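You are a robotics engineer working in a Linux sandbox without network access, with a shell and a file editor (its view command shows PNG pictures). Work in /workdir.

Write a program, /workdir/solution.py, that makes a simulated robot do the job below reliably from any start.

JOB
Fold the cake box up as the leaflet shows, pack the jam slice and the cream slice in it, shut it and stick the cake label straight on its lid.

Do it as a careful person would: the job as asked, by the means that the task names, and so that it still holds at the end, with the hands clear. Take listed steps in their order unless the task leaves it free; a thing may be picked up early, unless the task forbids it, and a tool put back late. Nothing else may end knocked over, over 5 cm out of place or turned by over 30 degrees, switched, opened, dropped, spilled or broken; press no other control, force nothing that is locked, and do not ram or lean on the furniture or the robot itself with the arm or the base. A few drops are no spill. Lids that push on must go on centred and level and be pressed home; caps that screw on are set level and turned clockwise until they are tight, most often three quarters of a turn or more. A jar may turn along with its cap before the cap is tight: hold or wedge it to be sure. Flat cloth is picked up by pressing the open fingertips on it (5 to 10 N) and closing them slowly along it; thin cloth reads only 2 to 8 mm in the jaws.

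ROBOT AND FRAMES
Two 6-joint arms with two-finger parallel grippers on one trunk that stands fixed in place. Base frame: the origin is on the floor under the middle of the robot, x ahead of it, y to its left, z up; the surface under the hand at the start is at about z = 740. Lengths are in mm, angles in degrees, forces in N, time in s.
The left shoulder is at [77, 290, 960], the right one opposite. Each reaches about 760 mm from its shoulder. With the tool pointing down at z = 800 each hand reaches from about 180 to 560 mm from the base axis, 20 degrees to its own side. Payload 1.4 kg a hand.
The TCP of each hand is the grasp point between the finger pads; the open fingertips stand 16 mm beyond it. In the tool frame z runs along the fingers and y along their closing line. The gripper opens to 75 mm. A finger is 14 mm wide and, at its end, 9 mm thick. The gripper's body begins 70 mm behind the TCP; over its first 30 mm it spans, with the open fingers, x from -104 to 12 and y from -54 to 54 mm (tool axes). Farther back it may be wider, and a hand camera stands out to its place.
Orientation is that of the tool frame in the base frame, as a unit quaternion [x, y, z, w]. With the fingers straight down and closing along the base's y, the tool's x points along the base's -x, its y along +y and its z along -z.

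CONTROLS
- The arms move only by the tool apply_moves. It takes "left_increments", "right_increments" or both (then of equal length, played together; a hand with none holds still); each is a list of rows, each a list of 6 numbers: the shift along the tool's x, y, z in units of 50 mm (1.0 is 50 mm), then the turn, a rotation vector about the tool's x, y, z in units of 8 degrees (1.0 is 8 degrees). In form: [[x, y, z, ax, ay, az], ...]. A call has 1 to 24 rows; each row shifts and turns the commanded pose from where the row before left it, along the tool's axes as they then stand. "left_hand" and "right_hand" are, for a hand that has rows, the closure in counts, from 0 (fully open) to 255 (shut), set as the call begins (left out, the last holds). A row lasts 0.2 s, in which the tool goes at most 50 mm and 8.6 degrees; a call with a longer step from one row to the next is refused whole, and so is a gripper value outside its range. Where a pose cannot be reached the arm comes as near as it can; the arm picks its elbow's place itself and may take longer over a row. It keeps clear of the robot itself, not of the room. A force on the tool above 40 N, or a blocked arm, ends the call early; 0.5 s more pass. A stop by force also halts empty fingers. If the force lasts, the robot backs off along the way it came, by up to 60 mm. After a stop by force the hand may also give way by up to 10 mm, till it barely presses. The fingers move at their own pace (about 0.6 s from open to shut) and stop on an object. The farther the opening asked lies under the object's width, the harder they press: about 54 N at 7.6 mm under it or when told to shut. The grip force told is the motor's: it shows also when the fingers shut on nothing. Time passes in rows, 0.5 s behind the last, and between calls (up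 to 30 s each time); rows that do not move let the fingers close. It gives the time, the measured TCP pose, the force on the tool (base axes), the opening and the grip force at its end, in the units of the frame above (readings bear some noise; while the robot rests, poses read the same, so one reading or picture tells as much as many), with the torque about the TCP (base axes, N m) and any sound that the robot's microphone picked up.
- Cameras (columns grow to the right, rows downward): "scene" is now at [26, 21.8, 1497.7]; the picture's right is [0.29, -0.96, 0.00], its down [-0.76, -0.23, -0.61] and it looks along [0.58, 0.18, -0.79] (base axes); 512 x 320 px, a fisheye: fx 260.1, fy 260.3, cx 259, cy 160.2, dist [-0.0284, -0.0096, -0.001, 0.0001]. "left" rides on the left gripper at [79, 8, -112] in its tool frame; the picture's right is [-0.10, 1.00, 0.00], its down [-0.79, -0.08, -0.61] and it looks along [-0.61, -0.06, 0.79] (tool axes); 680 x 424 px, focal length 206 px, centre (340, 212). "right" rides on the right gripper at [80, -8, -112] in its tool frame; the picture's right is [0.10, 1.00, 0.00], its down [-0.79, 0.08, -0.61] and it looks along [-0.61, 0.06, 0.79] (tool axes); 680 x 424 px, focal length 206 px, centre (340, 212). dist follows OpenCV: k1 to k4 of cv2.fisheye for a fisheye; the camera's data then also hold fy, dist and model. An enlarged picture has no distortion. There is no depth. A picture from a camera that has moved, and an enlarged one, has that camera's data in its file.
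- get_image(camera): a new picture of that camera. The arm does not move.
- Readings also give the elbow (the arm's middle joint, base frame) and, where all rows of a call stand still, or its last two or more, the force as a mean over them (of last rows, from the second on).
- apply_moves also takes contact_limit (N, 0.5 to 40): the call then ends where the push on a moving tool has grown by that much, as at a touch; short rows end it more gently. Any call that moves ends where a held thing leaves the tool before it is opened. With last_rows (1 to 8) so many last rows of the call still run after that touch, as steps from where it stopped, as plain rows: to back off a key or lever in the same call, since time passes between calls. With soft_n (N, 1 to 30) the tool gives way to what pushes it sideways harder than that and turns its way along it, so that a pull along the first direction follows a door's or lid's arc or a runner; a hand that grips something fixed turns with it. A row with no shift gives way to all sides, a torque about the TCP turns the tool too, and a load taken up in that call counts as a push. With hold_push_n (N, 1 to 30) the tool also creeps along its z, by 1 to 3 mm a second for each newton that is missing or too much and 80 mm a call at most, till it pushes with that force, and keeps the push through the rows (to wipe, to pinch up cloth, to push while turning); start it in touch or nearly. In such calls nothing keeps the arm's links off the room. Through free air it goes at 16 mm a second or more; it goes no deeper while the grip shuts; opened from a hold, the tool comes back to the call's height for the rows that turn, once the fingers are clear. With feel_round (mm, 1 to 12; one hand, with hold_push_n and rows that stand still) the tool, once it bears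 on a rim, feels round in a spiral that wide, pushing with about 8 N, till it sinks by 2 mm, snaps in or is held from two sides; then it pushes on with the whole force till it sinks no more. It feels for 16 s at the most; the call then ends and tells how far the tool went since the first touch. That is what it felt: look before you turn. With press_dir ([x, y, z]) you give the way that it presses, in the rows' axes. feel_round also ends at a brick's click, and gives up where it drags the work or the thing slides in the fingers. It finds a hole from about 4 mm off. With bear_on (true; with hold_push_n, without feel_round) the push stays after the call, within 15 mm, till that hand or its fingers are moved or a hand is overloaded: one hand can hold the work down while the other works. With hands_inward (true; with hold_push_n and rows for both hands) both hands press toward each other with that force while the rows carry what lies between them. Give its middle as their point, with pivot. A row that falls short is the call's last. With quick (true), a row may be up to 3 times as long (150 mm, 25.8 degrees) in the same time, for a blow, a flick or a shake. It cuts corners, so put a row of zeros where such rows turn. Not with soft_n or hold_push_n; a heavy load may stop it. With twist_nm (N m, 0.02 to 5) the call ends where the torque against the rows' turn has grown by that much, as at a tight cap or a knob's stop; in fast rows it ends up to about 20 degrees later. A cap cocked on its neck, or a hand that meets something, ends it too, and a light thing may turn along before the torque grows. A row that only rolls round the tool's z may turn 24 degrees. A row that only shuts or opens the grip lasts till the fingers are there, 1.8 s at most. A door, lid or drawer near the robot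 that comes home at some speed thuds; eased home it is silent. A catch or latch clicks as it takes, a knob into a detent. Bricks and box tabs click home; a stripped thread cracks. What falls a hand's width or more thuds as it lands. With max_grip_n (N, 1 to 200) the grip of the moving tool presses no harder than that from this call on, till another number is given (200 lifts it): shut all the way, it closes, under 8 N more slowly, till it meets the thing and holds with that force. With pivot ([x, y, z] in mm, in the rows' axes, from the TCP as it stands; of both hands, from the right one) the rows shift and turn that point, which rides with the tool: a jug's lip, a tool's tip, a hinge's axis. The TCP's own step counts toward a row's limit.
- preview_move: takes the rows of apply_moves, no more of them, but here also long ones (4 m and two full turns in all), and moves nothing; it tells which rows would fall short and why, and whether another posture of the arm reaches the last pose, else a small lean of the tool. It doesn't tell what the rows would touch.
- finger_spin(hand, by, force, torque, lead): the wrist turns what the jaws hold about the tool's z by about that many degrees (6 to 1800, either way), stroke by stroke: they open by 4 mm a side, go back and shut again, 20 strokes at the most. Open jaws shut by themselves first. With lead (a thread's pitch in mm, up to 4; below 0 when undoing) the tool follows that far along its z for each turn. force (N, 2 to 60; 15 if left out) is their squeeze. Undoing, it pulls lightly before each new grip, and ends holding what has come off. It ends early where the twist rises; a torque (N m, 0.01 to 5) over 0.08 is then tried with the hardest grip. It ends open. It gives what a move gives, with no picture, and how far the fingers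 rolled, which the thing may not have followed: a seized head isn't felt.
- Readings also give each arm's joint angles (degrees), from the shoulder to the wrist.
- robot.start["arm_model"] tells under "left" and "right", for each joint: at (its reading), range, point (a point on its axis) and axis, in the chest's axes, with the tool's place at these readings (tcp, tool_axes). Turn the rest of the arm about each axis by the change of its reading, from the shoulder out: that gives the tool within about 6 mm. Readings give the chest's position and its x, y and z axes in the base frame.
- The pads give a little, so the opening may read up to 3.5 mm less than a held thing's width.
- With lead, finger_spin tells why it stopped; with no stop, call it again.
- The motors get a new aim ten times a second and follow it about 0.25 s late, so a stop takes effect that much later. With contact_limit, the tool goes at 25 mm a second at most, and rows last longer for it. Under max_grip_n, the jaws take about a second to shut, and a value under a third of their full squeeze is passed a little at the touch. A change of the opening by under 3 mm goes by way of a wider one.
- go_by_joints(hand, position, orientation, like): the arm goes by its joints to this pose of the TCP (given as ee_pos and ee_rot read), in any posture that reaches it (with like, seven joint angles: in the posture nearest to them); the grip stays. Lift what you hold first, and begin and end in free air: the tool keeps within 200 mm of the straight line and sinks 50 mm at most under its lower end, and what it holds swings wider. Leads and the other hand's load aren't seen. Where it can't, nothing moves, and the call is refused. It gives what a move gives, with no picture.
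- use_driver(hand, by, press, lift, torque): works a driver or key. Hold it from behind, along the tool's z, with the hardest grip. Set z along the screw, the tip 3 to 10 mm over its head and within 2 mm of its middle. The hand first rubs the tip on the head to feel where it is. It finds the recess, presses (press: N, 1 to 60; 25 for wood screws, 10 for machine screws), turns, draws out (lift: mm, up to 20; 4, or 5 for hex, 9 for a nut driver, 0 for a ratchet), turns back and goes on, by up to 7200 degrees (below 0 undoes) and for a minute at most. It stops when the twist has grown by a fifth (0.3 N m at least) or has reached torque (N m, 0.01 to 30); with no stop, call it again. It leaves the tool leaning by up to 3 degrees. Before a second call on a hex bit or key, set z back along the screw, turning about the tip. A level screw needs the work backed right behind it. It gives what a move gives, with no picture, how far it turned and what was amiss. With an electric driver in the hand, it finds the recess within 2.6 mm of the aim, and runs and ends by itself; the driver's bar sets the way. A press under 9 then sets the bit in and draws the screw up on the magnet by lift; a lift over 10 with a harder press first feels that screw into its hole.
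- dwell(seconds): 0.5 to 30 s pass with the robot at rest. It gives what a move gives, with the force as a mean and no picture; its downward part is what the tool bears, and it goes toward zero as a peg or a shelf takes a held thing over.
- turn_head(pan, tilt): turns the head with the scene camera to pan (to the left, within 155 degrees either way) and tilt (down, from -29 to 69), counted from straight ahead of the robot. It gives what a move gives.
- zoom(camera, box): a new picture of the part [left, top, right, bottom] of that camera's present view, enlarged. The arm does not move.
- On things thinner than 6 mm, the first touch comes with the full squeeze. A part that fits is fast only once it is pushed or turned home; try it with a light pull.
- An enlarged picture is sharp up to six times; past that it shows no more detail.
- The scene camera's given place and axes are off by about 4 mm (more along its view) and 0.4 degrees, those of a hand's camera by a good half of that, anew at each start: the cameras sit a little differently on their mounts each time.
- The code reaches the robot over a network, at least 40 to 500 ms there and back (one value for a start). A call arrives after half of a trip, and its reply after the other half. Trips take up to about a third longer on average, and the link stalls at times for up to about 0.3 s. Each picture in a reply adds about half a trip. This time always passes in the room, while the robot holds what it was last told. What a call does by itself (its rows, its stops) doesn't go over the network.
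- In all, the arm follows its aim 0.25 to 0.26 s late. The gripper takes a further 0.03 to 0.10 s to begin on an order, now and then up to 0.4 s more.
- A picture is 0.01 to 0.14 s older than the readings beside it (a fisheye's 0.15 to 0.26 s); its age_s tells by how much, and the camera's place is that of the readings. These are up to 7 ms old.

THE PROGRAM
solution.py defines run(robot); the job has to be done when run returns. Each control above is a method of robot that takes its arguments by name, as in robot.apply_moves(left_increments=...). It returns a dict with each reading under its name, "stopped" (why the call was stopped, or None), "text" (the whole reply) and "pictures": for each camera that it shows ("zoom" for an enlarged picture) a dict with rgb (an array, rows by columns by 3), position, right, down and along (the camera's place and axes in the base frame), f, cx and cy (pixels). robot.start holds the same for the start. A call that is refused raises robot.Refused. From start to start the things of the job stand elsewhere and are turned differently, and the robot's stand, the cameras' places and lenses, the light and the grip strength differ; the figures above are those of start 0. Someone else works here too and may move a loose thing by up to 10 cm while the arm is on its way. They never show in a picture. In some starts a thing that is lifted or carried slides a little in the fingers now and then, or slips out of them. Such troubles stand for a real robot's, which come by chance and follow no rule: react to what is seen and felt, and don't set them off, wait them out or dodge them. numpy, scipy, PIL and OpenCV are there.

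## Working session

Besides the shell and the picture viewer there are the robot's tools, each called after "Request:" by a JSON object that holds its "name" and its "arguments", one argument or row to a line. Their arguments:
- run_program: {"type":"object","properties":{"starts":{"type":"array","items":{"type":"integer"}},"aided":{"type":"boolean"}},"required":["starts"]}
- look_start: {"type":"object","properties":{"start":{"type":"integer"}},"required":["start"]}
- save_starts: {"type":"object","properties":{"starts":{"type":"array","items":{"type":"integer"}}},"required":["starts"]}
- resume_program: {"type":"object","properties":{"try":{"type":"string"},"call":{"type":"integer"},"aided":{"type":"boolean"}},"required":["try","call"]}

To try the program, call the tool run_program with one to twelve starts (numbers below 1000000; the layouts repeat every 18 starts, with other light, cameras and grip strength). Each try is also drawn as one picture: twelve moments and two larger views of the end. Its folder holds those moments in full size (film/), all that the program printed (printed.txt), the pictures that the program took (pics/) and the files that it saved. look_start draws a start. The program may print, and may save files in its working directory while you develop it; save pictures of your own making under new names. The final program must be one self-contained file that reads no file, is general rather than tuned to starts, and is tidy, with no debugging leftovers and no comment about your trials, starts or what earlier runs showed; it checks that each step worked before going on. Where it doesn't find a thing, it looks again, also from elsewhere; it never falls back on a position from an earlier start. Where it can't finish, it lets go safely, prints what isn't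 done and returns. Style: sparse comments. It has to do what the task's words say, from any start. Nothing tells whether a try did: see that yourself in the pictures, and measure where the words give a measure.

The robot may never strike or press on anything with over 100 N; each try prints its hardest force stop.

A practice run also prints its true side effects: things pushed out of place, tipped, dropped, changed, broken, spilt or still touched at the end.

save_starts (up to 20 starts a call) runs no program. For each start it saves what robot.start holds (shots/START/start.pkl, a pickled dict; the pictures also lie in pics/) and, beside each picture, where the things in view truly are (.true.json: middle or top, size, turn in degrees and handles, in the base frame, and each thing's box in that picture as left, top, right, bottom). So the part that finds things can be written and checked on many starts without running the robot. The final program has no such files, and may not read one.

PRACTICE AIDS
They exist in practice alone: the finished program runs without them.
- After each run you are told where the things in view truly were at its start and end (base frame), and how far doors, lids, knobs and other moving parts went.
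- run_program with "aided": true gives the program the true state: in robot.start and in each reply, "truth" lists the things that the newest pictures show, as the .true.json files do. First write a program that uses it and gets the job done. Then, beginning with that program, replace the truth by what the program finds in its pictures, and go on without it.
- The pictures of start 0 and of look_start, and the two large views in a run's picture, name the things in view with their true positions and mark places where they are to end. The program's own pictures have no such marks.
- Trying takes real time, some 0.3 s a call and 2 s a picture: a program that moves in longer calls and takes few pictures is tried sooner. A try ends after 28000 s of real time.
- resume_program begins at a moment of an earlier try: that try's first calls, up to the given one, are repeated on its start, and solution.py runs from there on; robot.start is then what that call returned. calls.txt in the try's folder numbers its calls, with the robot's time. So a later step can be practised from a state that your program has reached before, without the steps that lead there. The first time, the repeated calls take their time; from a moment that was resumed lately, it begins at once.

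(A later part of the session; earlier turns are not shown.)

View /workdir/pics/m.png

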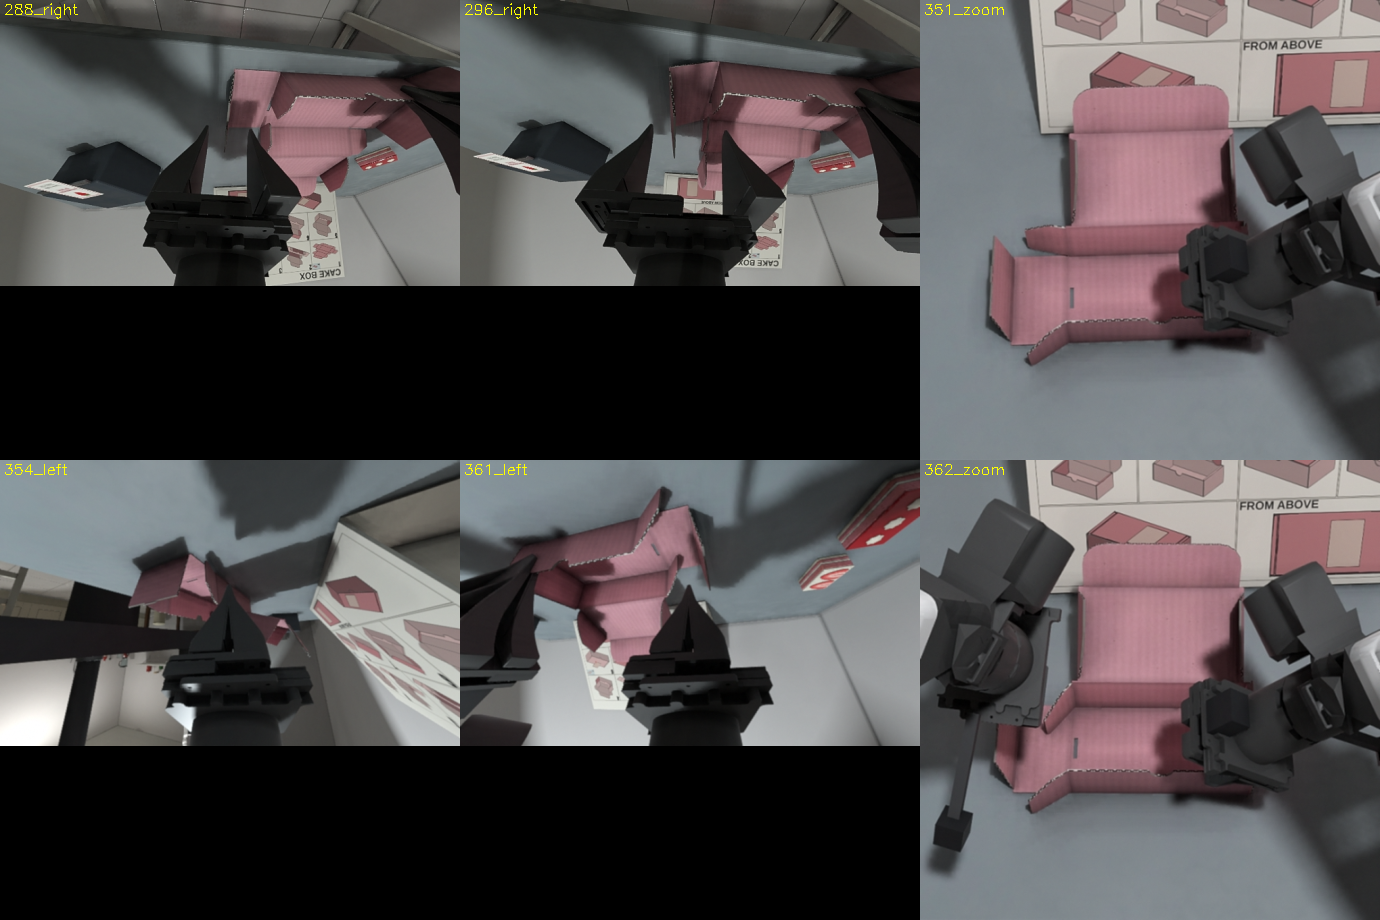

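```bash
cd /workdir; wc -l dev/*.py | tail -30; cat dev/lib2.py
```

```text
    11 dev/kp2.py
    18 dev/label0.py
    19 dev/lay.py
   100 dev/lib0.py
   138 dev/lib1.py
   175 dev/lib2.py
    14 dev/lid.py
    12 dev/m1.py
    33 dev/m2.py
    14 dev/off.py
     9 dev/pk.py
     8 dev/recal.py
    18 dev/rect.py
   158 dev/s1.py
   156 dev/s1_080.py
   140 dev/s1_old.py
    16 dev/s2.py
    36 dev/s3.py
    21 dev/s3_080.py
    20 dev/sup.py
    11 dev/t_hold.py
     6 dev/tr.py
    78 dev/vis.py
    52 dev/vis0.py
    22 dev/x0.py
    29 dev/x1.py
    40 dev/x2.py
    49 dev/x3.py
    34 dev/x4.py
  3082 total
import numpy as np, cv2, time, pickle, re
from scipy.spatial.transform import Rotation as Rot
np.set_printoptions(precision=1, suppress=True, linewidth=200)
RESUME=None
HANDS=('left','right')
def V(*a): return np.array(a,float)
def norm(v): return float(np.sqrt(np.dot(v,v)))
def unit(v):
    v=np.asarray(v,float); return v/norm(v)
def cross(a,b): return np.array([a[1]*b[2]-a[2]*b[1],a[2]*b[0]-a[0]*b[2],a[0]*b[1]-a[1]*b[0]])
def expm(w): return cv2.Rodrigues(np.radians(np.asarray(w,float)))[0]
def logm(R): return np.degrees(Rot.from_matrix(R).as_rotvec())
def rot(axis,deg): return expm(unit(axis)*deg)
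def sind(a): return np.sin(np.radians(a))
def cosd(a): return np.cos(np.radians(a))
X,Y,Z=np.eye(3)
DOWN=np.diag([-1.,1,-1])
def frame(z,x):
    z=unit(z); x=unit(np.asarray(x,float)-z*np.dot(x,z)); return np.column_stack([x,cross(z,x),z])
def tip(p,R,off=(0,0,16),F=None): return (np.asarray(p,float)-R@V(*off),R,F,off)
JP=V([60,300,919],[80,300,960],[80,300,1224],[325,300,1284],[364.5,300,1210],[325,300,1174.7])
JA=V([0,0,-1],[0,1,0],[0,1,0],[0,1,0],[1,0,0],[0,0,1])
Q0=V(0,0,90,90,90,0); QLO=V(-148,-88,2,-88,2,-118); QHI=V(173,118,175,88,178,118)
KP=V(80,80,80,10,10,10)
def fk(h,q):
    m=V(1,1 if h=='left' else -1,1); pts=np.vstack([JP,(281,300,1043.7)])*m; ax=JA*(m if h=='left' else -m); R=DOWN
    for j in range(6):
        Q=expm(ax[j]*(q[j]-Q0[j])); o=pts[j].copy()
        pts[j:]=(pts[j:]-o)@Q.T+o; ax[j:]=ax[j:]@Q.T; R=Q@R
    p=pts[6]
    return p,R,np.vstack([np.cross(ax,p-pts[:6]).T,ax.T]),pts[:6]
def ik(h,p,R,q=None):
    """joint angles for a pose, whatever their stops, and by how far the arm is too short"""
    s=1 if h=='left' else -1; w=p+R@V(-44,0,-166.3)-(60,s*300,960); q1=np.degrees(np.arctan2(-s*w[1],w[0])); M=expm(Z*s*q1)@R@DOWN
    pitch=np.arctan2(M[0,2],M[2,2]); x=np.hypot(w[0],w[1])-20+74*np.sin(pitch); z=w[2]+74*np.cos(pitch); upper,fore=264,252.24
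    bend=np.arccos(np.clip((x*x+z*z-upper**2-fore**2)/(2*upper*fore),-1,1)); q2=np.degrees(np.arctan2(x,z)-np.arctan2(fore*np.sin(bend),upper+fore*np.cos(bend))); q4=np.degrees(bend)+13.761
    return V(q1,q2,q4,np.degrees(pitch)-q2-q4+180,90-s*np.degrees(np.arcsin(np.clip(M[1,2],-1,1))),s*np.degrees(np.arctan2(M[1,0],M[1,1]))),max(np.hypot(x,z)-upper-fore,0)
def slack(h,p,R,q=None):
    q,e=ik(h,p,R)
    return min((q-QLO).min(),(QHI-q).min(),q[2]-30)-e
MID=V(20,40,90,50,90,0); GAIN=1-V(7,0,2.5,7,3.5,0)/1000; PLAY=V(.16,0,0,.06,.04,.03); HOME=V(0,45,85,50,90,0)
def arm_shift(h,error):
    """the joints' zero errors turn the tool but hardly move it at HOME; the shoulders sag a little"""
    s=1 if h=='left' else -1; Q=expm((.41*s,-.22,0)); o=V(60,300*s,919)
    return o-Q@o+error[6:]+fk(h,HOME)[0]-fk(h,HOME+error[:6])[0],Q
def true_pose(h,q,error):
    t,Q=arm_shift(h,error); p,R=fk(h,MID+(q-MID)*GAIN+error[:6])[:2]
    return t+Q@p,Q@R
def on_deck(p,R):
    camera=p+R@V(79,0,-112)
    return camera[0]<194 and camera[2]<894
def joints(r,h): return np.delete(V(*r[h+'_joint angles']),2)
def proj(c,P):
    d=np.asarray(P,float)-c['position']; x,y,z=d@c['right'],d@c['down'],d@c['along']
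    if c.get('model')=='fisheye':
        r=np.hypot(x,y)+1e-9; t=np.arctan2(r,z); k=c['dist']; td=t*(1+k[0]*t**2+k[1]*t**4+k[2]*t**6+k[3]*t**8)
        return np.stack([c['cx']+c['f']*td*x/r,c['cy']+c['fy']*td*y/r],-1)
    return np.stack([c['cx']+c['f']*x/z,c['cy']+c['f']*y/z],-1)
STD=('clock','left_','right_','chest','head pan','left joints','right joints')
class Bot:
    strict=True
    def __init__(s,robot):
        s.r=robot; s.last=s.reply=robot.start; s.n=0; s.log={}; s.mem={}; s.hist=[]; s.marks=[]
        s.off={h:np.zeros(9) for h in HANDS}
        s.cmd={h:s.read(h) for h in HANDS}; s.aim=dict(s.cmd)
        if RESUME:
            s.n,s.log=RESUME[0],pickle.loads(bytes.fromhex(RESUME[1])); s.cmd,s.aim,s.off,s.mem=pickle.loads(s.log[s.n])
    def call(s,name,**kw):
        r=getattr(s.r,name)(**kw); s.n+=1
        if 'left_ee_pos' in r: s.last=r
        s.reply=r
        ex=[l for l in r['text'].split('\n') if not l.startswith(STD) and l!='taken' and 'times; it has' not in l]
        if 'commanded pose is now the measured' in r['text']: s.cmd={h:s.read(h) for h in HANDS}
        elif 'out of reach' in r['text']: s.cmd.update({h:s.read(h) for h in HANDS if h+'_increments' in kw})
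        ex=[l[:200] for l in ex if not l.startswith('stops so far')]
        if ex: print(f'  [{s.n}]',ex)
        s.hist.append((s.n,name,kw,dict(s.cmd),{k:v for k,v in r.items() if k not in('pictures',)},{k:{a:b for a,b in v.items() if a!='rgb'} for k,v in r.get('pictures',{}).items()}))
        s.save()
        return r
    def dump(s):
        pickle.dump(s.hist,open('hist.pkl','wb')); pickle.dump((s.marks,s.off,s.mem),open('marks.pkl','wb')); pickle.dump(s.log,open('state.pkl','wb'))
    def save(s):
        s.log[s.n]=pickle.dumps((s.cmd,s.aim,s.off,{k:v for k,v in s.mem.items() if k!='head'}))
    def read(s,h):
        return np.array(s.last[h+'_ee_pos']),Rot.from_quat(s.last[h+'_ee_rot']).as_matrix()
    def q(s,h): return joints(s.last,h)
    def command(s,h,p,R,F=None,off=(0,0,16)):
        """what to ask for so that the tool truly gets to p, R and pushes there with the force F"""
        t,Q=arm_shift(h,s.off[h]); q=ik(h,Q.T@(p-t),Q.T@R)[0]; q=MID+(q-s.off[h][:6]-MID)/GAIN
        if F is not None: q=q+np.degrees(fk(h,q)[2].T@np.r_[F,cross(R@V(*off),F)]/1000/KP)
        return fk(h,q)[:2]
    def angles_now(s,h):
        q=ik(h,*s.read(h))[0]
        return q-PLAY*np.tanh((ik(h,*s.cmd[h])[0]-q)/.3)
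    def within_reach(s,h,p,R,F=None,off=(0,0,16)):
        """leans the tool toward the shoulder where the wrist would meet its stop"""
        point=p+R@V(*off); axis=cross((point-JP[0]*(1,1 if h=='left' else -1,1))*(1,1,0),Z)
        for lean in range(0,26,2):
            w=tip(point,rot(axis,lean)@R,off,F); q,e=ik(h,*w[:2],s.q(h))
            if q[3]-s.off[h][3]<83 and q[2]>28: break
        else: return p,R,F,off
        for _ in range(6):
            if on_deck(*w[:2]): w=tip(point,rot(Y,2)@w[1],off,F); lean+=2
        if lean and hasattr(type(s.r),'physical'): s.r.warn({h+' LEAN':(-lean,)})
        return w
    def pose(s,h): return true_pose(h,s.angles_now(h),s.off[h])
    def at(s,h,off=(0,0,16)):
        p,R=s.pose(h); return p+R@V(*off)
    def path(s,left=None,right=None,step=48,turn=8.5,hold=0,raw=False,**kw):
        """way points per hand; a bare number among them sets the length of the rows from there on"""
        T={}; pace={}
        for h,way in zip(HANDS,(left,right)):
            for w in way or ():
                if np.isscalar(w): pace[len(T.get(h,()))]=w
                else: T.setdefault(h,[]).append(w)
        if not raw:
            T={h:[s.within_reach(h,*w) for w in t] for h,t in T.items()}
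            if hasattr(type(s.r),'physical'): s.r.physical(s.aim,T,kw)
            for h,t in T.items(): s.aim[h]=t[-1]
            T={h:[s.command(h,*w) for w in t] for h,t in T.items()}
        poses={h:[s.cmd[h]] for h in T}
        for k in range(max(map(len,T.values()))):
            step=pace.get(k,step); legs={h:(*poses[h][-1],*t[min(k,len(t)-1)]) for h,t in T.items()}
            n=int(max(max(norm(p-p0)/step,norm(logm(R0.T@R))/turn) for p0,R0,p,R in legs.values()))+1
            for h,(p0,R0,p,R) in legs.items(): poses[h]+=[(p0+(p-p0)*i/n,R0@expm(logm(R0.T@R)*i/n)) for i in range(1,n+1)]
        poses={h:t+t[-1:]*hold for h,t in poses.items()}; N=len(poses[h])-1
        for i in range(0,N,24):
            part={h:t[i:i+25] for h,t in poses.items()}; s.cmd.update({h:t[-1] for h,t in part.items()}); before=dict(s.cmd)
            r=s.call('apply_moves',**{h+'_increments':[[*map(float,R0.T@(p-p0)/50),*map(float,logm(R0.T@R)/8)] for (p0,R0),(p,R) in zip(t,t[1:])] for h,t in part.items()},**kw)
            if 'left the tool' in r['text']:
                done=i+int(re.search(r'row (\d+)',r['text'])[1])
                return s.path(**{h:poses[h][min(done,N):] if h in T else [before[h]] for h in HANDS},raw=True,**kw)
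            if r['stopped'] or 'out of reach' in r['text']: raise RuntimeError('cut short')
        return s.last
    def move(s,left=None,right=None,**kw):
        return s.path(None if left is None else [left],None if right is None else [right],**kw)
    def still(s,hands,n=1,**kw):
        before=dict(s.cmd); r=s.call('apply_moves',**{h+'_increments':[[0.]*6]*n for h in hands},**kw)
        if r['stopped']: r=s.path(**{h:[before[h]] for h in HANDS},raw=True,hold=2,**kw)
        return r
    def grip(s,h,gap,n=1,**kw):
        return s.still([h],n,**{h+'_hand':int(round(np.clip(255*(1-gap/75),0,255)))},**kw)
    def settle(s,*hands,n=2,tol=.7):
        for _ in range(n):
            T={}
            for h in hands:
                p,R=s.pose(h); dp=s.aim[h][0]-p; w=logm(s.aim[h][1]@R.T)
                if norm(dp)>tol or norm(w)>tol: T[h]=(s.cmd[h][0]+dp,expm(w)@s.cmd[h][1])
            if not T: break
            s.move(**T,raw=True)
    def expect(s,*touch,**A): s.mem.setdefault('A',{}).update(A); s.mem['touch']=touch
    def local(s,p): return s.mem['B'].T@(p-s.mem['O']) if 'O' in s.mem else p
    def show(s,tag='',hands=HANDS,off=(0,0,16)):
        for h in hands:
            p,R=s.read(h); pc,Rc=s.cmd[h]; B=s.mem.get('B',np.eye(3)); Rt=B.T@s.pose(h)[1]
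            print(f'[{s.n}]',tag,h[0],s.local(s.at(h,off)),'lean',np.degrees(np.arctan2(-Rt[:2,2],-Rt[2,2])),'err',B.T@(p-pc),B.T@logm(R@Rc.T),'F',B.T@V(*s.last[h+'_force']),'q',np.round(s.q(h)).astype(int),'gap',s.last[h+'_finger_gap'],s.last[h+'_gripper_force'])
    def pic(s,cam): return s.call('get_image',camera=cam)['pictures'][cam]
    def zoom(s,cam,c,P,half):
        u,v=proj(c,P); H,W=c['rgb'].shape[:2]
        u=np.clip(u,half,W-half); v=np.clip(v,half,H-half)
        return s.call('zoom',camera=cam,box=[int(u-half),int(v-half),int(u+half),int(v+half)])['pictures']['zoom']
    def truth(s):
        return {t['name'].replace('cake box ',''):t for t in s.reply.get('truth',[])}
    def angles(s,tag=''):
        T=s.truth(); b=T.get('cake box',{})
        print(f'[{s.n}]',tag,b.get('centre'),b.get('yaw'),b.get('tilt'),{''.join(w[0] for w in n.split()):int(t['now']) for n,t in sorted(T.items()) if 'now' in t})
def run(robot):
    import contextlib,traceback
    b=Bot(robot); err='done'
    with open('log.txt','w') as f,contextlib.redirect_stdout(f) if not hasattr(type(robot),'physical') else contextlib.nullcontext():
        try: main(b)
        except Exception as e:
            err=repr(e)[:100]+' '+' '.join(f'{t.name}:{t.lineno}' for t in traceback.extract_tb(e.__traceback__)[1:5]); print(traceback.format_exc())
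        finally: b.dump()
    print(b.n,err)
```

```bash
cd /workdir; cat dev/card.py; cat dev/s1.py
```

```text
def mirror(half): return half+[(-u,v) for u,v in half[::-1]]
def panel_table():
    notch=[(10.5*sind(a),-98+10.5*cosd(a)) for a in(0,45,90)]
    corner=[(51.3+22*cosd(a),212.1+22*sind(a)) for a in(0,30,60,90)]
    ear=[(83.3,48.6),(121,48.6),(125.2,53),(125.2,81),(100,95.5),(83.3,97)]
    wing=[(77.3,100.5),(84,101.6),(90.7,104.1),(100.7,111.6),(121.4,138.3),(121.4,167.8),(77.3,182.6)]
    T={'base':(None,None,None,mirror([(85.6,-46),(85.6,46)])),
       'fw':('base',(0,-46),(0,-1),mirror(notch+[(83.3,-98),(83.3,-46)])),
       'bw':('base',(0,46),(0,1),mirror([(83.3,46),(83.3,98)])),
       'l':('bw',(0,98),(0,1),mirror([(77.3,98),(77.3,187.6)])),
       'tf':('l',(0,187.6),(0,1),mirror([(73.3,187.6)]+corner))}
    for n,s in(('r',1),('l',-1)):
        for name,parent,u,poly in(('fe','fw',83.3,[(u,-v) for u,v in ear]),('be','bw',83.3,ear),('lw','l',77.3,wing),
                ('ow','base',85.6,[(85.6,-47),(137.9,-47),(137.9,47),(85.6,47)]),
                ('wt',n+'ow',137.9,[(137.9,-44.2),(142.6,-44),(142.6,44),(137.9,44.2)]),
                ('iw',n+'wt',142.6,[(142.6,-44),(193.3,-41.2),(193.3,41.2),(142.6,44)])):
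            T[n+name]=(parent,(s*u,0),(s,0),[(s*a,c) for a,c in poly])
    return T
PANELS=panel_table()
def fold(A):
    """turn and shift of every panel in the box's frame, for the hinge angles A"""
    F={}
    for name,(parent,at,out,_) in PANELS.items():
        if parent is None: F[name]=(np.eye(3),Z*.75); continue
        R,t=F[parent]; Q=expm(V(out[1],-out[0],0)*A.get(name,0)); h=V(*at,0); F[name]=(R@Q,t+R@(h-Q@h))
    return F
import sys
SIDE={'right':1,'left':-1}; OTHER={'left':'right','right':'left'}
def where(b,*away):
    if away: aside(b,*away)
    scene(b,b.mem['O']+b.mem['B']@V(0,55,20),66); b.marks.append((b.n,sys._getframe(1).f_code.co_name,dict(b.mem.get('A',{})),b.mem['O'],b.mem['B']))
    t=b.truth()['cake box']; O=world(b,V(*t['centre'][:2],740)); B=b.mem['d'][1]@rot(Z,t['yaw']); b.mem.update(O=O,B=B)
    return O,B,lambda u,v,z:O+B@V(u,v,z)
def world(b,P): O0,D,Ot=b.mem['d']; return O0+D@(P-Ot)
def peek(b,h): b.pic(h); b.marks.append((b.n,'peek '+h+' '+sys._getframe(1).f_code.co_name,dict(b.mem.get('A',{})),b.mem['O'],b.mem['B']))
def ang(b,*names):
    T={''.join(w[0] for w in n.split()):t['now'] for n,t in b.truth().items() if 'now' in t}
    K=b.mem.setdefault('ang',{}); K.update(T)
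    return [K.get(n,0)+(0 if n in T else .001) for n in names]
def load(b,h,I=(0,0,16)):
    q=ik(h,*b.read(h),b.q(h))[0]; qc=ik(h,*b.cmd[h],q)[0]; p,R,J,_=fk(h,q); w=np.linalg.solve(J.T,KP*np.radians(qc-q)*1000)
    return w[:3],w[3:]-cross(R@V(*I),w[:3])
def st(b,t,h,I,*names):
    c=b.truth().get('cake box',{}); print(b.n,int(b.last['clock']),t,*[f'{n}={a:.0f}'+'?'*(abs(a*10-round(a*10))>.005) for n,a in zip(names,ang(b,*names))],'|',*[int(x) for x in c.get('centre',())[:2]],c.get('yaw'),c.get('tilt') or '',np.round(b.local(b.at(h,I))).astype(int),np.round(b.mem['B'].T@load(b,h,I)[0]).astype(int))
def cnt(gap): return int(round(255*(1-gap/75)))
def go(b,h,*way,gap=None,**kw):
    if gap is not None: kw[h+'_hand']=cnt(gap)
    return b.path(**{h:way},**kw)
def park(b,*hs): b.move(**{h:(V(260,-SIDE[h]*300,930),DOWN) for h in hs})
def pin(b,h,P,R,N,I):
    go(b,h,tip(P+Z*70,R,I),35,tip(P+Z*6,R,I),gap=0); b.settle(h,n=1); peek(b,h)
    go(b,h,15,tip(P,R,I,-Z*4),tip(P,R,I,-Z*N)); b.mem['pin',h]=(P,R,I,N)
def unpin(b,h,up=80):
    P,R,I,_=b.mem['pin',h]; go(b,h,25,tip(P,R,I,-Z*3),tip(P+Z*8,R,I),45,tip(P+Z*up,R,I))
def arcfn(H,o,cam,w=-8):
    R0=frame(-Z,cam); ax=cross(Z,o); I=(0,w*np.sign(R0[:,1]@o),16)
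    def f(a,r,dz=0,lean=-3,P=0,N=0,F=0):
        d=o*cosd(a)+Z*sind(a); n=Z*cosd(a)-o*sind(a)
        return tip(H+d*r+Z*dz,rot(ax,lean)@R0,I,-d*P-Z*N+n*F)
    f.I=I
    return f
def against(b,h,*way,share=.6,**kw):
    """one hand works while the other, pinning the card, pushes back"""
    P,R,I,N=b.mem['pin',OTHER[h]]
    return b.path(**{h:way,OTHER[h]:[tip(P,R,I,-Z*N-w[2]*(share,share,0)) for w in way if not np.isscalar(w)]},**kw)
def lift(b,h,f,L,*then,P=7):
    go(b,h,f(0,L+8,65),35,f(0,L+8,5),gap=0); b.settle(h); peek(b,h)
    against(b,h,8,f(0,L+8,0,-3,0,5),f(0,L,0,-3,3,5),*[f(0,L,0,-3,P+1,4)]*2,5,f(6,L,0,-3,P),f(12,L,0,-1,P),8,f(20,L,0,7,P),f(30,L,0,18,P),*[f(*p) for p in then],turn=6)
def sideflap(b,h,v=-18):
    O,B,W=where(b,*HANDS); k=1 if B[0,1]>0 else -1; B=B*(k,k,1); W=lambda *p:O+B@V(*p); U,Vv=B[:,0],B[:,1]; s=SIDE[h]; g=OTHER[h]; nm=['lr'[s*k>0]+n for n in('ow','wt','iw')]; b.expect(*nm)
    b.move(**{h:tip(W(s*215,v,110),frame(-Z,-Vv)),g:tip(W(s*20,v,110),rot(Vv,-s*30)@frame(-Z,-Vv))})
    pin(b,g,W(s*98,v,1.5),rot(Vv,-s*48)@frame(-Z,-Vv),11,(0,8*s,16)); L=55.3; back,f=[arcfn(W(s*138,v,0),s*U,-Vv,w) for w in(-8,29)]
    lift(b,h,back,L,(41,L,0,30,4.5)); a=41
    for _ in range(3):
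        short=O[2]+34-b.at(h,back.I)[2]
        if short<1.2: break
        a+=1.6*short; against(b,h,8,back(a,L,0,34,4))
    st(b,'lift',h,back.I,*nm); against(b,h,15,back(27,L+13,0,18))
    go(b,h,25,f(0,L+10,22,6),f(0,L+10,5,2.5),gap=58); b.settle(h,n=1); st(b,'rest',h,f.I,*nm)
    against(b,h,8,f(0,L+8,0,2.2,0,4),f(0,L,0,2.2,2,4),*[f(0,L,0,2.2,6,3)]*2,5,f(6,L,0,4,6),f(12,L,0,11,5),8,f(18,L,0,20,4.5),f(24,54,0,32,3.5),f(30,52,0,44,2.5),f(37,46,0,53,1.5),turn=6); f=arcfn(W(s*138,v,0),s*U,-Vv,24)
    go(b,h,8,f(42,32,0,55,1.5,0,1),f(44,18,0,55,2,0,2),gap=48); st(b,44,h,f.I,*nm)
    go(b,h,8,*[f(*p) for p in((62,19,0,55,-1,0,2.5),(85,22,0,55,-1.5,0,2.5),(104,25,0,55,-1.5,0,3),(120,26,0,55,-1.5,0,3),(129,26,0,57,-1,0,3))]); f=back
    go(b,h,15,f(132,36,0,56,0,0,3),gap=0); go(b,h,8,f(144,31,0,48,0,0,4),f(155,26,0,42,0,0,6)); st(b,155,h,f.I,*nm)
    go(b,h,15,f(140,28,0,42),f(110,32,0,38),f(70,45,0,30),30,f(65,90,0,20)); b.expect(**{nm[1]:78,nm[2]:4}); unpin(b,g); st(b,'flap',h,f.I,*nm)
def wing(b,h,v=148,top=173,r=34):
    O,B,W=where(b,*HANDS); U,Vv=B[:,0],B[:,1]; s=SIDE[h]; g=OTHER[h]; nm=(h[0]+'lw','l'); b.expect(nm[0]); R=rot(Vv,-s*35)@rot(U,12)@frame(-Z,-Vv); f=arcfn(W(s*77.3,v,0),s*U,-Vv)
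    b.move(**{h:f(0,52,70),g:tip(W(-s*5,v-25,80),R)})
    pin(b,g,W(s*4,v-25,1.5),R,12,(0,8*s,16)); lift(b,h,f,44.1,(45,44,0,26,5,0,.5),(58,44,0,35,4,0,1),(70,42,0,35,3,0,1.5),(85,38,0,35,2,0,2),(100,r,0,33,1,0,2),P=6); st(b,95,h,f.I,*nm)
    go(b,h,8,*[f(*p) for p in((120,r,0,30,0,0,2),(145,r,0,33,0,0,3),(163,r,2,33,0,4))]); st(b,top,h,f.I,*nm)
    N=4
    for _ in range(3):
        e=b.at(h,f.I)[2]-O[2]-1.5-r*sind(top)
        if e<1: break
        N+=1.5+.3*e; go(b,h,8,f(167,r,2,33,0,N),hold=1); st(b,N,h,f.I,*nm)
    go(b,h,15,f(130,r,0,30),f(85,r+3,0,20),30,f(75,75,0,10)); b.expect(**{nm[0]:90}); unpin(b,g); st(b,'wing',h,f.I,*nm)
def front(b):
    O,B,W=where(b,*HANDS); U,Vv=B[:,0],B[:,1]; h='right'; nm=('fw','lfe','rfe'); f=arcfn(W(-22,-46,0),-Vv,-U); R=rot(U,-35)@frame(-Z,-U); b.expect('fw')
    b.move(left=tip(W(-22,40,100),R),right=f(0,60,90))
    pin(b,'left',W(-22,22,1.5),R,16,(0,8,16)); lift(b,h,f,52,(45,52,0,28,6,0,1),(58,52,0,40,4,0,2),(70,48,0,42,3,0,3),(78,45,0,42,1,0,4)); st(b,75,h,f.I,*nm)
    go(b,h,15,f(50,50,0,42),f(30,64,0,35),30,f(50,100,0,10)); b.expect(fw=42); unpin(b,'left'); st(b,'front',h,f.I,*nm)
def front2(b,u=-32):
    O,B,W=where(b,*HANDS); a0=max(ang(b,'fw')[0],25); U,Vv=B[:,0],B[:,1]; h='right'; nm=('fw','lfe','rfe','bw','l'); f=arcfn(W(u,-46,0),-Vv,-U); R=rot(U,-9)@frame(-Z,-U); b.expect('fw')
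    over=[tip(W(u-30,v,z),rot(Vv,-12)@R) for v,z in((120,170),(40,165))]; b.path(left=[*over,tip(W(u,14,105),R)],right=[f(a0-12,75,10,48)])
    pin(b,'left',W(u,24,1.5),R,16,(0,8,16)); st(b,'pin','left',(0,8,16),*nm)
    go(b,h,15,f(a0-12,52,0,48),8,f(a0,44,0,48,0,0,1),*[f(*p) for p in((65,41,0,48,0,0,3),(95,40,0,48,0,0,5),(120,40,0,48,0,0,6))]); st(b,120,h,f.I,*nm)
    go(b,h,8,*[f(*p) for p in((145,40,0,46,0,0,7),(170,40,6,44,0,8),(170,40,6,44,0,14))],hold=2); st(b,168,h,f.I,*nm)
    go(b,h,15,f(160,40,6,44,0,5),f(130,40,0,46),f(85,42,0,46),30,f(75,80,0,40)); b.expect(fw=88,lfe=-36,rfe=-36); unpin(b,'left',105); go(b,'left',*over[::-1]); st(b,'front',h,f.I,*nm)
def back(b):
    O,B,W=where(b,*HANDS); U,Vv=B[:,0],B[:,1]; nm=('fw','bw','l','tf','rbe'); h='left'; I=(0,0,16)
    g=arcfn(W(-22,187.6,0),Vv,-U); R=lambda lean:rot(U,lean)@frame(-Z,-U); b.expect('tf')
    b.move(left=g(0,55,65),right=tip(W(-22,-10,85),R(20)))
    pin(b,'right',W(-22,138,1.5),R(35),16,(0,-8,16)); lift(b,h,g,46.4,(45,46,0,26,6,0,1),(58,46,0,35,4,0,2),(70,44,0,35,3,0,3),(85,40,0,35,2,0,4),(100,36,0,33,1,0,5),(112,35,0,30,0,0,6)); st(b,110,h,g.I,*nm)
    go(b,h,12,g(80,38,0,25),g(45,44,0,25),25,g(40,80,5,25)); unpin(b,'right'); b.expect(tf=58)
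    P0,R0,I0=W(-26,-16,1.5),R(33),(0,-8,16); pin(b,'right',P0,R0,18,I0); b.expect('tf','l')
    e=lambda a:Vv*cosd(a)+Z*sind(a)
    def z(be,th,ps,P=0,Ft=0,d=22): return tip(W(-22,46,.7)+52*e(be)+89.6*e(th)+d*e(ps),rot(U,ps-90)@rot(Vv,-15)@frame(-Z,-U),F=-P*e(th)+Ft*e(th+90))
    def both(way,step=18,**kw):
        T=[z(*p) for p in way]; b.path(left=[step,*T],right=[tip(P0,R0,I0,-Z*18-Vv*(t[2]@Vv)*.5) for t in T],turn=7,**kw); b.expect('tf','l',bw=min(way[-1][0],162),l=way[-1][1]-way[-1][0],tf=way[-1][2]-way[-1][1]); st(b,way[-1],h,I,*nm)
    go(b,h,z(0,0,58,d=62),gap=24); b.settle(h,n=1); peek(b,h); go(b,h,15,z(0,0,58)); b.grip(h,0,1,max_grip_n=35); st(b,'grip',h,I,*nm)
    for way in(((15,22,60,-2,1),(35,47,72,-2,1),(58,70,88,-2,1),(78,88,96,-1,1)),((65,65,82,-1,0),(45,35,55,0,-1),(35,12,36,2,-1)),((48,2,36,5),),((65,0,45,6),(90,8,55,7,-1),(112,22,66,8,-1)),((135,40,74,9,-1),(155,50,78,11,-1))): both(way)
    both(((165,56,76,14,0),),hold=2)
    both(((155,50,80,7),(135,40,84,4),(112,22,92,2),(95,0,100,2))); both(((92,20,100),(90,45,100,0,1))); b.grip(h,30,1,max_grip_n=200); go(b,h,z(90,40,95,d=65)); b.expect(bw=88,l=-58,tf=50,lbe=-36,rbe=-36); unpin(b,'right'); st(b,'back',h,I,*nm)
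def handle_at(b,s):
    """where along the box open jaws come down round the upright inner wall"""
    wt,iw=ang(b,*['lr'[s>0]+n for n in('wt','iw')])
    return float(np.clip(137.9+4.7*cosd(wt)+38*cosd(wt+iw),130,165)) if wt+iw>20 else 146
def finger_depth(R,n,height):
    """how far the shut fingers stand out from their tip's middle along n, up to this height above it"""
    P=V(*[(x,y*(8+.3*d),-d) for d in range(0,50,3) for x in(7.5,-7.5-.84*d) for y in(1,-1)])@R.T
    return (P[P[:,2]<height]@n).max()
def ear(b,h,t):
    O,B,W=where(b); U,Vv=B[:,0],B[:,1]; s=SIDE[h]; nm=('fw',h[0]+'fe') if t<0 else('bw',h[0]+'be',h[0]+'lw','l'); I=(0,0,16); w,a0=ang(b,*nm[:2]); Q=rot(U,t*(w-90)); b.expect(**{nm[0]:w,nm[1]:a0})
    def f(a,roll,lean,z,F=0,r=28,up=0):
        o=Q@(s*U*cosd(a)-t*Vv*sind(a)); n=Q@(-s*U*sind(a)-t*Vv*cosd(a)); x=s*U*sind(roll)-Vv*cosd(roll); R=rot(cross(Z,x),lean)@frame(-Z,x)
        return tip(W(s*83.3,t*46,.7)+o*r+Q@Z*z-n*(.8+finger_depth(R,n,43-z))-R[:,2]*up,R,F=n*F+Z*(20<a<130 and F>0))
    if t<0: first=(a0-18,55,8,24); way=((a0+5,55,12,24,.5),(0,55,24,24,1),(30,50,28,24,1.5),(60,35,25,24,1.5),(90,15,20,24,1.7),(120,12,15,25,1.7),(148,14,8,27,2),(175,16,3,27,2.5)); off=((150,14,8,27),(115,12,15,25),(80,15,20,24),(62,20,20,26))
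    else: first=(a0-13,112,36,25,0,35); way=((a0+5,104,35,25,.5,33),(10,80,30,25,1,30),(40,50,28,24,1.5),(68,22,28,20,1.5),(95,0,30,15,1.7),(122,0,33,12,1.7),(148,0,35,11,1.8),(174,0,36,11,2.2)); off=((150,0,35,11),(115,0,33,13),(80,0,30,20),(62,10,28,24))
    go(b,h,f(*first,up=70),f(*first,up=32),gap=0); b.settle(h,n=1); peek(b,h); go(b,h,15,f(*first)); b.expect(*nm[:2]); st(b,'at',h,I,*nm)
    go(b,h,12,*[f(*p) for p in way[:5]]); st(b,90,h,I,*nm); go(b,h,10,*[f(*p) for p in way[5:]],hold=1); st(b,170,h,I,*nm)
    go(b,h,15,*[f(*p) for p in off]); b.expect(*nm[:2],**{nm[1]:88}); go(b,h,25,f(*off[-1],up=60)); peek(b,h); st(b,'ear',h,I,*nm)
def hold_ear(b,h,w0,a0,a=-10):
    """stands the back wall upright by the ear at the free end"""
    O,B=b.mem['O'],b.mem['B']; U,Vv=B[:,0],B[:,1]; s=SIDE[h]; nm=('fw','bw',h[0]+'be',h[0]+'lw'); b.expect(bw=w0,**{nm[2]:a0}); o=lambda a:s*U*cosd(a)-Vv*sind(a)
    def f(w,at=a,up=0,N=0):
        R=rot(U,max(w-90,(w-90)*.4))@rot(cross(Z,o(a)),24)@frame(-Z,o(a))
        return tip(O+B@V(s*83.3,46,.7)+rot(U,w-90)@(o(at)*27+Z*24)-R[:,2]*up,R,F=-Z*N)
    go(b,h,f(w0,a0,70),f(w0,a0,35),gap=36); b.settle(h,n=1); peek(b,h); go(b,h,15,f(w0,a0)); b.expect(*nm[1:3]); go(b,h,f(w0+3),gap=14); b.grip(h,0,1,max_grip_n=45); st(b,'ear held',h,(0,0,16),*nm)
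    b.expect(*nm[1:3],bw=86); go(b,h,6,f(82,a,0,5),f(97,a,0,9),turn=4,hold=2); st(b,'upright',h,(0,0,16),*nm)
    go(b,h,6,f(86,a,0,4),turn=4,hold=1); st(b,'eased',h,(0,0,16),*nm); b.mem['held',h]=[f(85),f(85,a,35),f(85,a,70)]
def wing_in(b,h):
    """pushes the lid's wing back upright"""
    O,B,W=where(b,h)
    if ang(b,h[0]+'lw')[0]>=89: return
    bw,l=ang(b,'bw','l'); U,Vv=B[:,0],B[:,1]; s=SIDE[h]; e=lambda a:Vv*cosd(a)+Z*sind(a); nm=(h[0]+'lw','l','bw'); I=(0,-8*s,16); b.expect(nm[0])
    f=lambda a,r:tip(O+Vv*46+52*e(bw)+52*e(bw+l)+s*U*(78+r*cosd(a))+e(bw+l+90)*r*sind(a),rot(Vv,s*24)@rot(U,12)@frame(-Z,-Vv),I)
    go(b,h,25,f(62,62),f(52,38),gap=0); b.settle(h,n=1); go(b,h,8,f(75,31),f(92,30),f(108,30),hold=1); st(b,'wing in',h,I,*nm); go(b,h,15,f(85,31),f(60,40),30,f(62,75)); st(b,'wing',h,I,*nm)
def side(b,h,first=False):
    O,B,W=where(b); U,Vv=B[:,0],B[:,1]; s=SIDE[h]; nm=('fw','bw')+tuple(h[0]+n for n in('fe','be','ow','wt','iw'))
    def f(u,z,lean,gap,P=0,N=0): return tip(W(s*u,-4,z),rot(Vv,s*lean)@rot(U,22)@frame(-Z,-Vv),(0,-s*gap/2,16),-s*U*P-Z*N)
    I=(0,-s*37.5,16); b.expect(*nm[4:])
    def p(al,lean,up=0):
        Q=rot(Vv,-s*lean); return tip(W(s*(85.6+53*cosd(al)),-8,53*sind(al))+Q@Z*(24+up),Q@rot(U,15)@frame(-Z,-Vv))
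    w0,a0=ang(b,'bw',OTHER[h][0]+'be')
    if True:
        R=p(0,-6)[1]; P=W(s*handle_at(b,s),-8,24); go(b,h,tip(P+Z*65,R),tip(P+Z*38,R),gap=42); b.settle(h,n=1); peek(b,h); go(b,h,15,tip(P,R)); b.grip(h,0,1,max_grip_n=25)
    b.expect(*nm[2:]); go(b,h,12,p(0,0),p(20,5),p(40,10),p(58,12)); st(b,'pull',h,(0,0,16),*nm); go(b,h,15,p(40,12),p(25,12)); b.grip(h,30,1,max_grip_n=200)
    go(b,h,25,p(25,0,25),f(168,82,0,75)); go(b,h,25,f(150,78,0,75),f(147,62,0,75),gap=75); peek(b,h)
    go(b,h,25,f(147,8,0,75)); st(b,'free',h,I,*nm)
    def a(al,P): return f(86.3+52.3*cosd(al),52.3*sind(al)-11,0,75,P,-1)
    go(b,h,7,a(22,0),a(22,4),a(40,4),a(58,3),a(75,2)); st(b,75,h,I,*nm)
    go(b,h,8,f(92,42,0,75,1),f(88,42,20,75),f(88,43,45,75)); st(b,'tilt',h,I,*nm)
    go(b,h,f(88,43,45,40),gap=40,hold=1); go(b,h,8,f(88,40,0,40,0,1),f(88,26,0,40,0,2),f(88,3,0,40,0,4),f(88,2,0,40,0,7),hold=1); st(b,'down',h,(0,-s*20,16),*nm)
    n0=b.n
    for gap in(28,18,11):
        go(b,h,4,f(87,3,0,gap,0,2),gap=gap,hold=2); st(b,gap,h,(0,-s*gap/2,16),*nm)
        if first and gap==18: let_go(b,OTHER[h]); aside(b,OTHER[h]); where(b); hold_ear(b,OTHER[h],*ang(b,'bw',OTHER[h][0]+'be')); b.expect(*nm[2:]); st(b,gap,h,(0,-s*gap/2,16),*nm)
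    for force in(5,8,3,6):
        go(b,h,5,f(87,13,0,11),gap=11); b.grip(h,0,1,max_grip_n=force); st(b,'pinch',h,(0,-s*3,16),*nm); print('   gap',b.last[h+'_finger_gap'],b.last[h+'_gripper_force'])
        go(b,h,4,f(86.5,3,0,6,0,8+force),hold=6); st(b,'slide',h,(0,-s*3,16),*nm); go(b,h,f(86.5,3,0,6,0,1))
        home=any('click' in e[4]['text'] for e in b.hist if e[0]>n0)
        if home: break
    if not home and not hasattr(type(b.r),'physical'): raise RuntimeError('no click')
    b.grip(h,18,1,max_grip_n=200); b.expect(*nm[2:],**{n:90 for n in nm[2:]}); go(b,h,20,f(92,40,0,18),40,f(92,90,0,18)); peek(b,h); st(b,'side',h,I,*nm)
def aside(b,*hs): b.move(**{h:(V(300,-SIDE[h]*285,925),DOWN) for h in hs})
```

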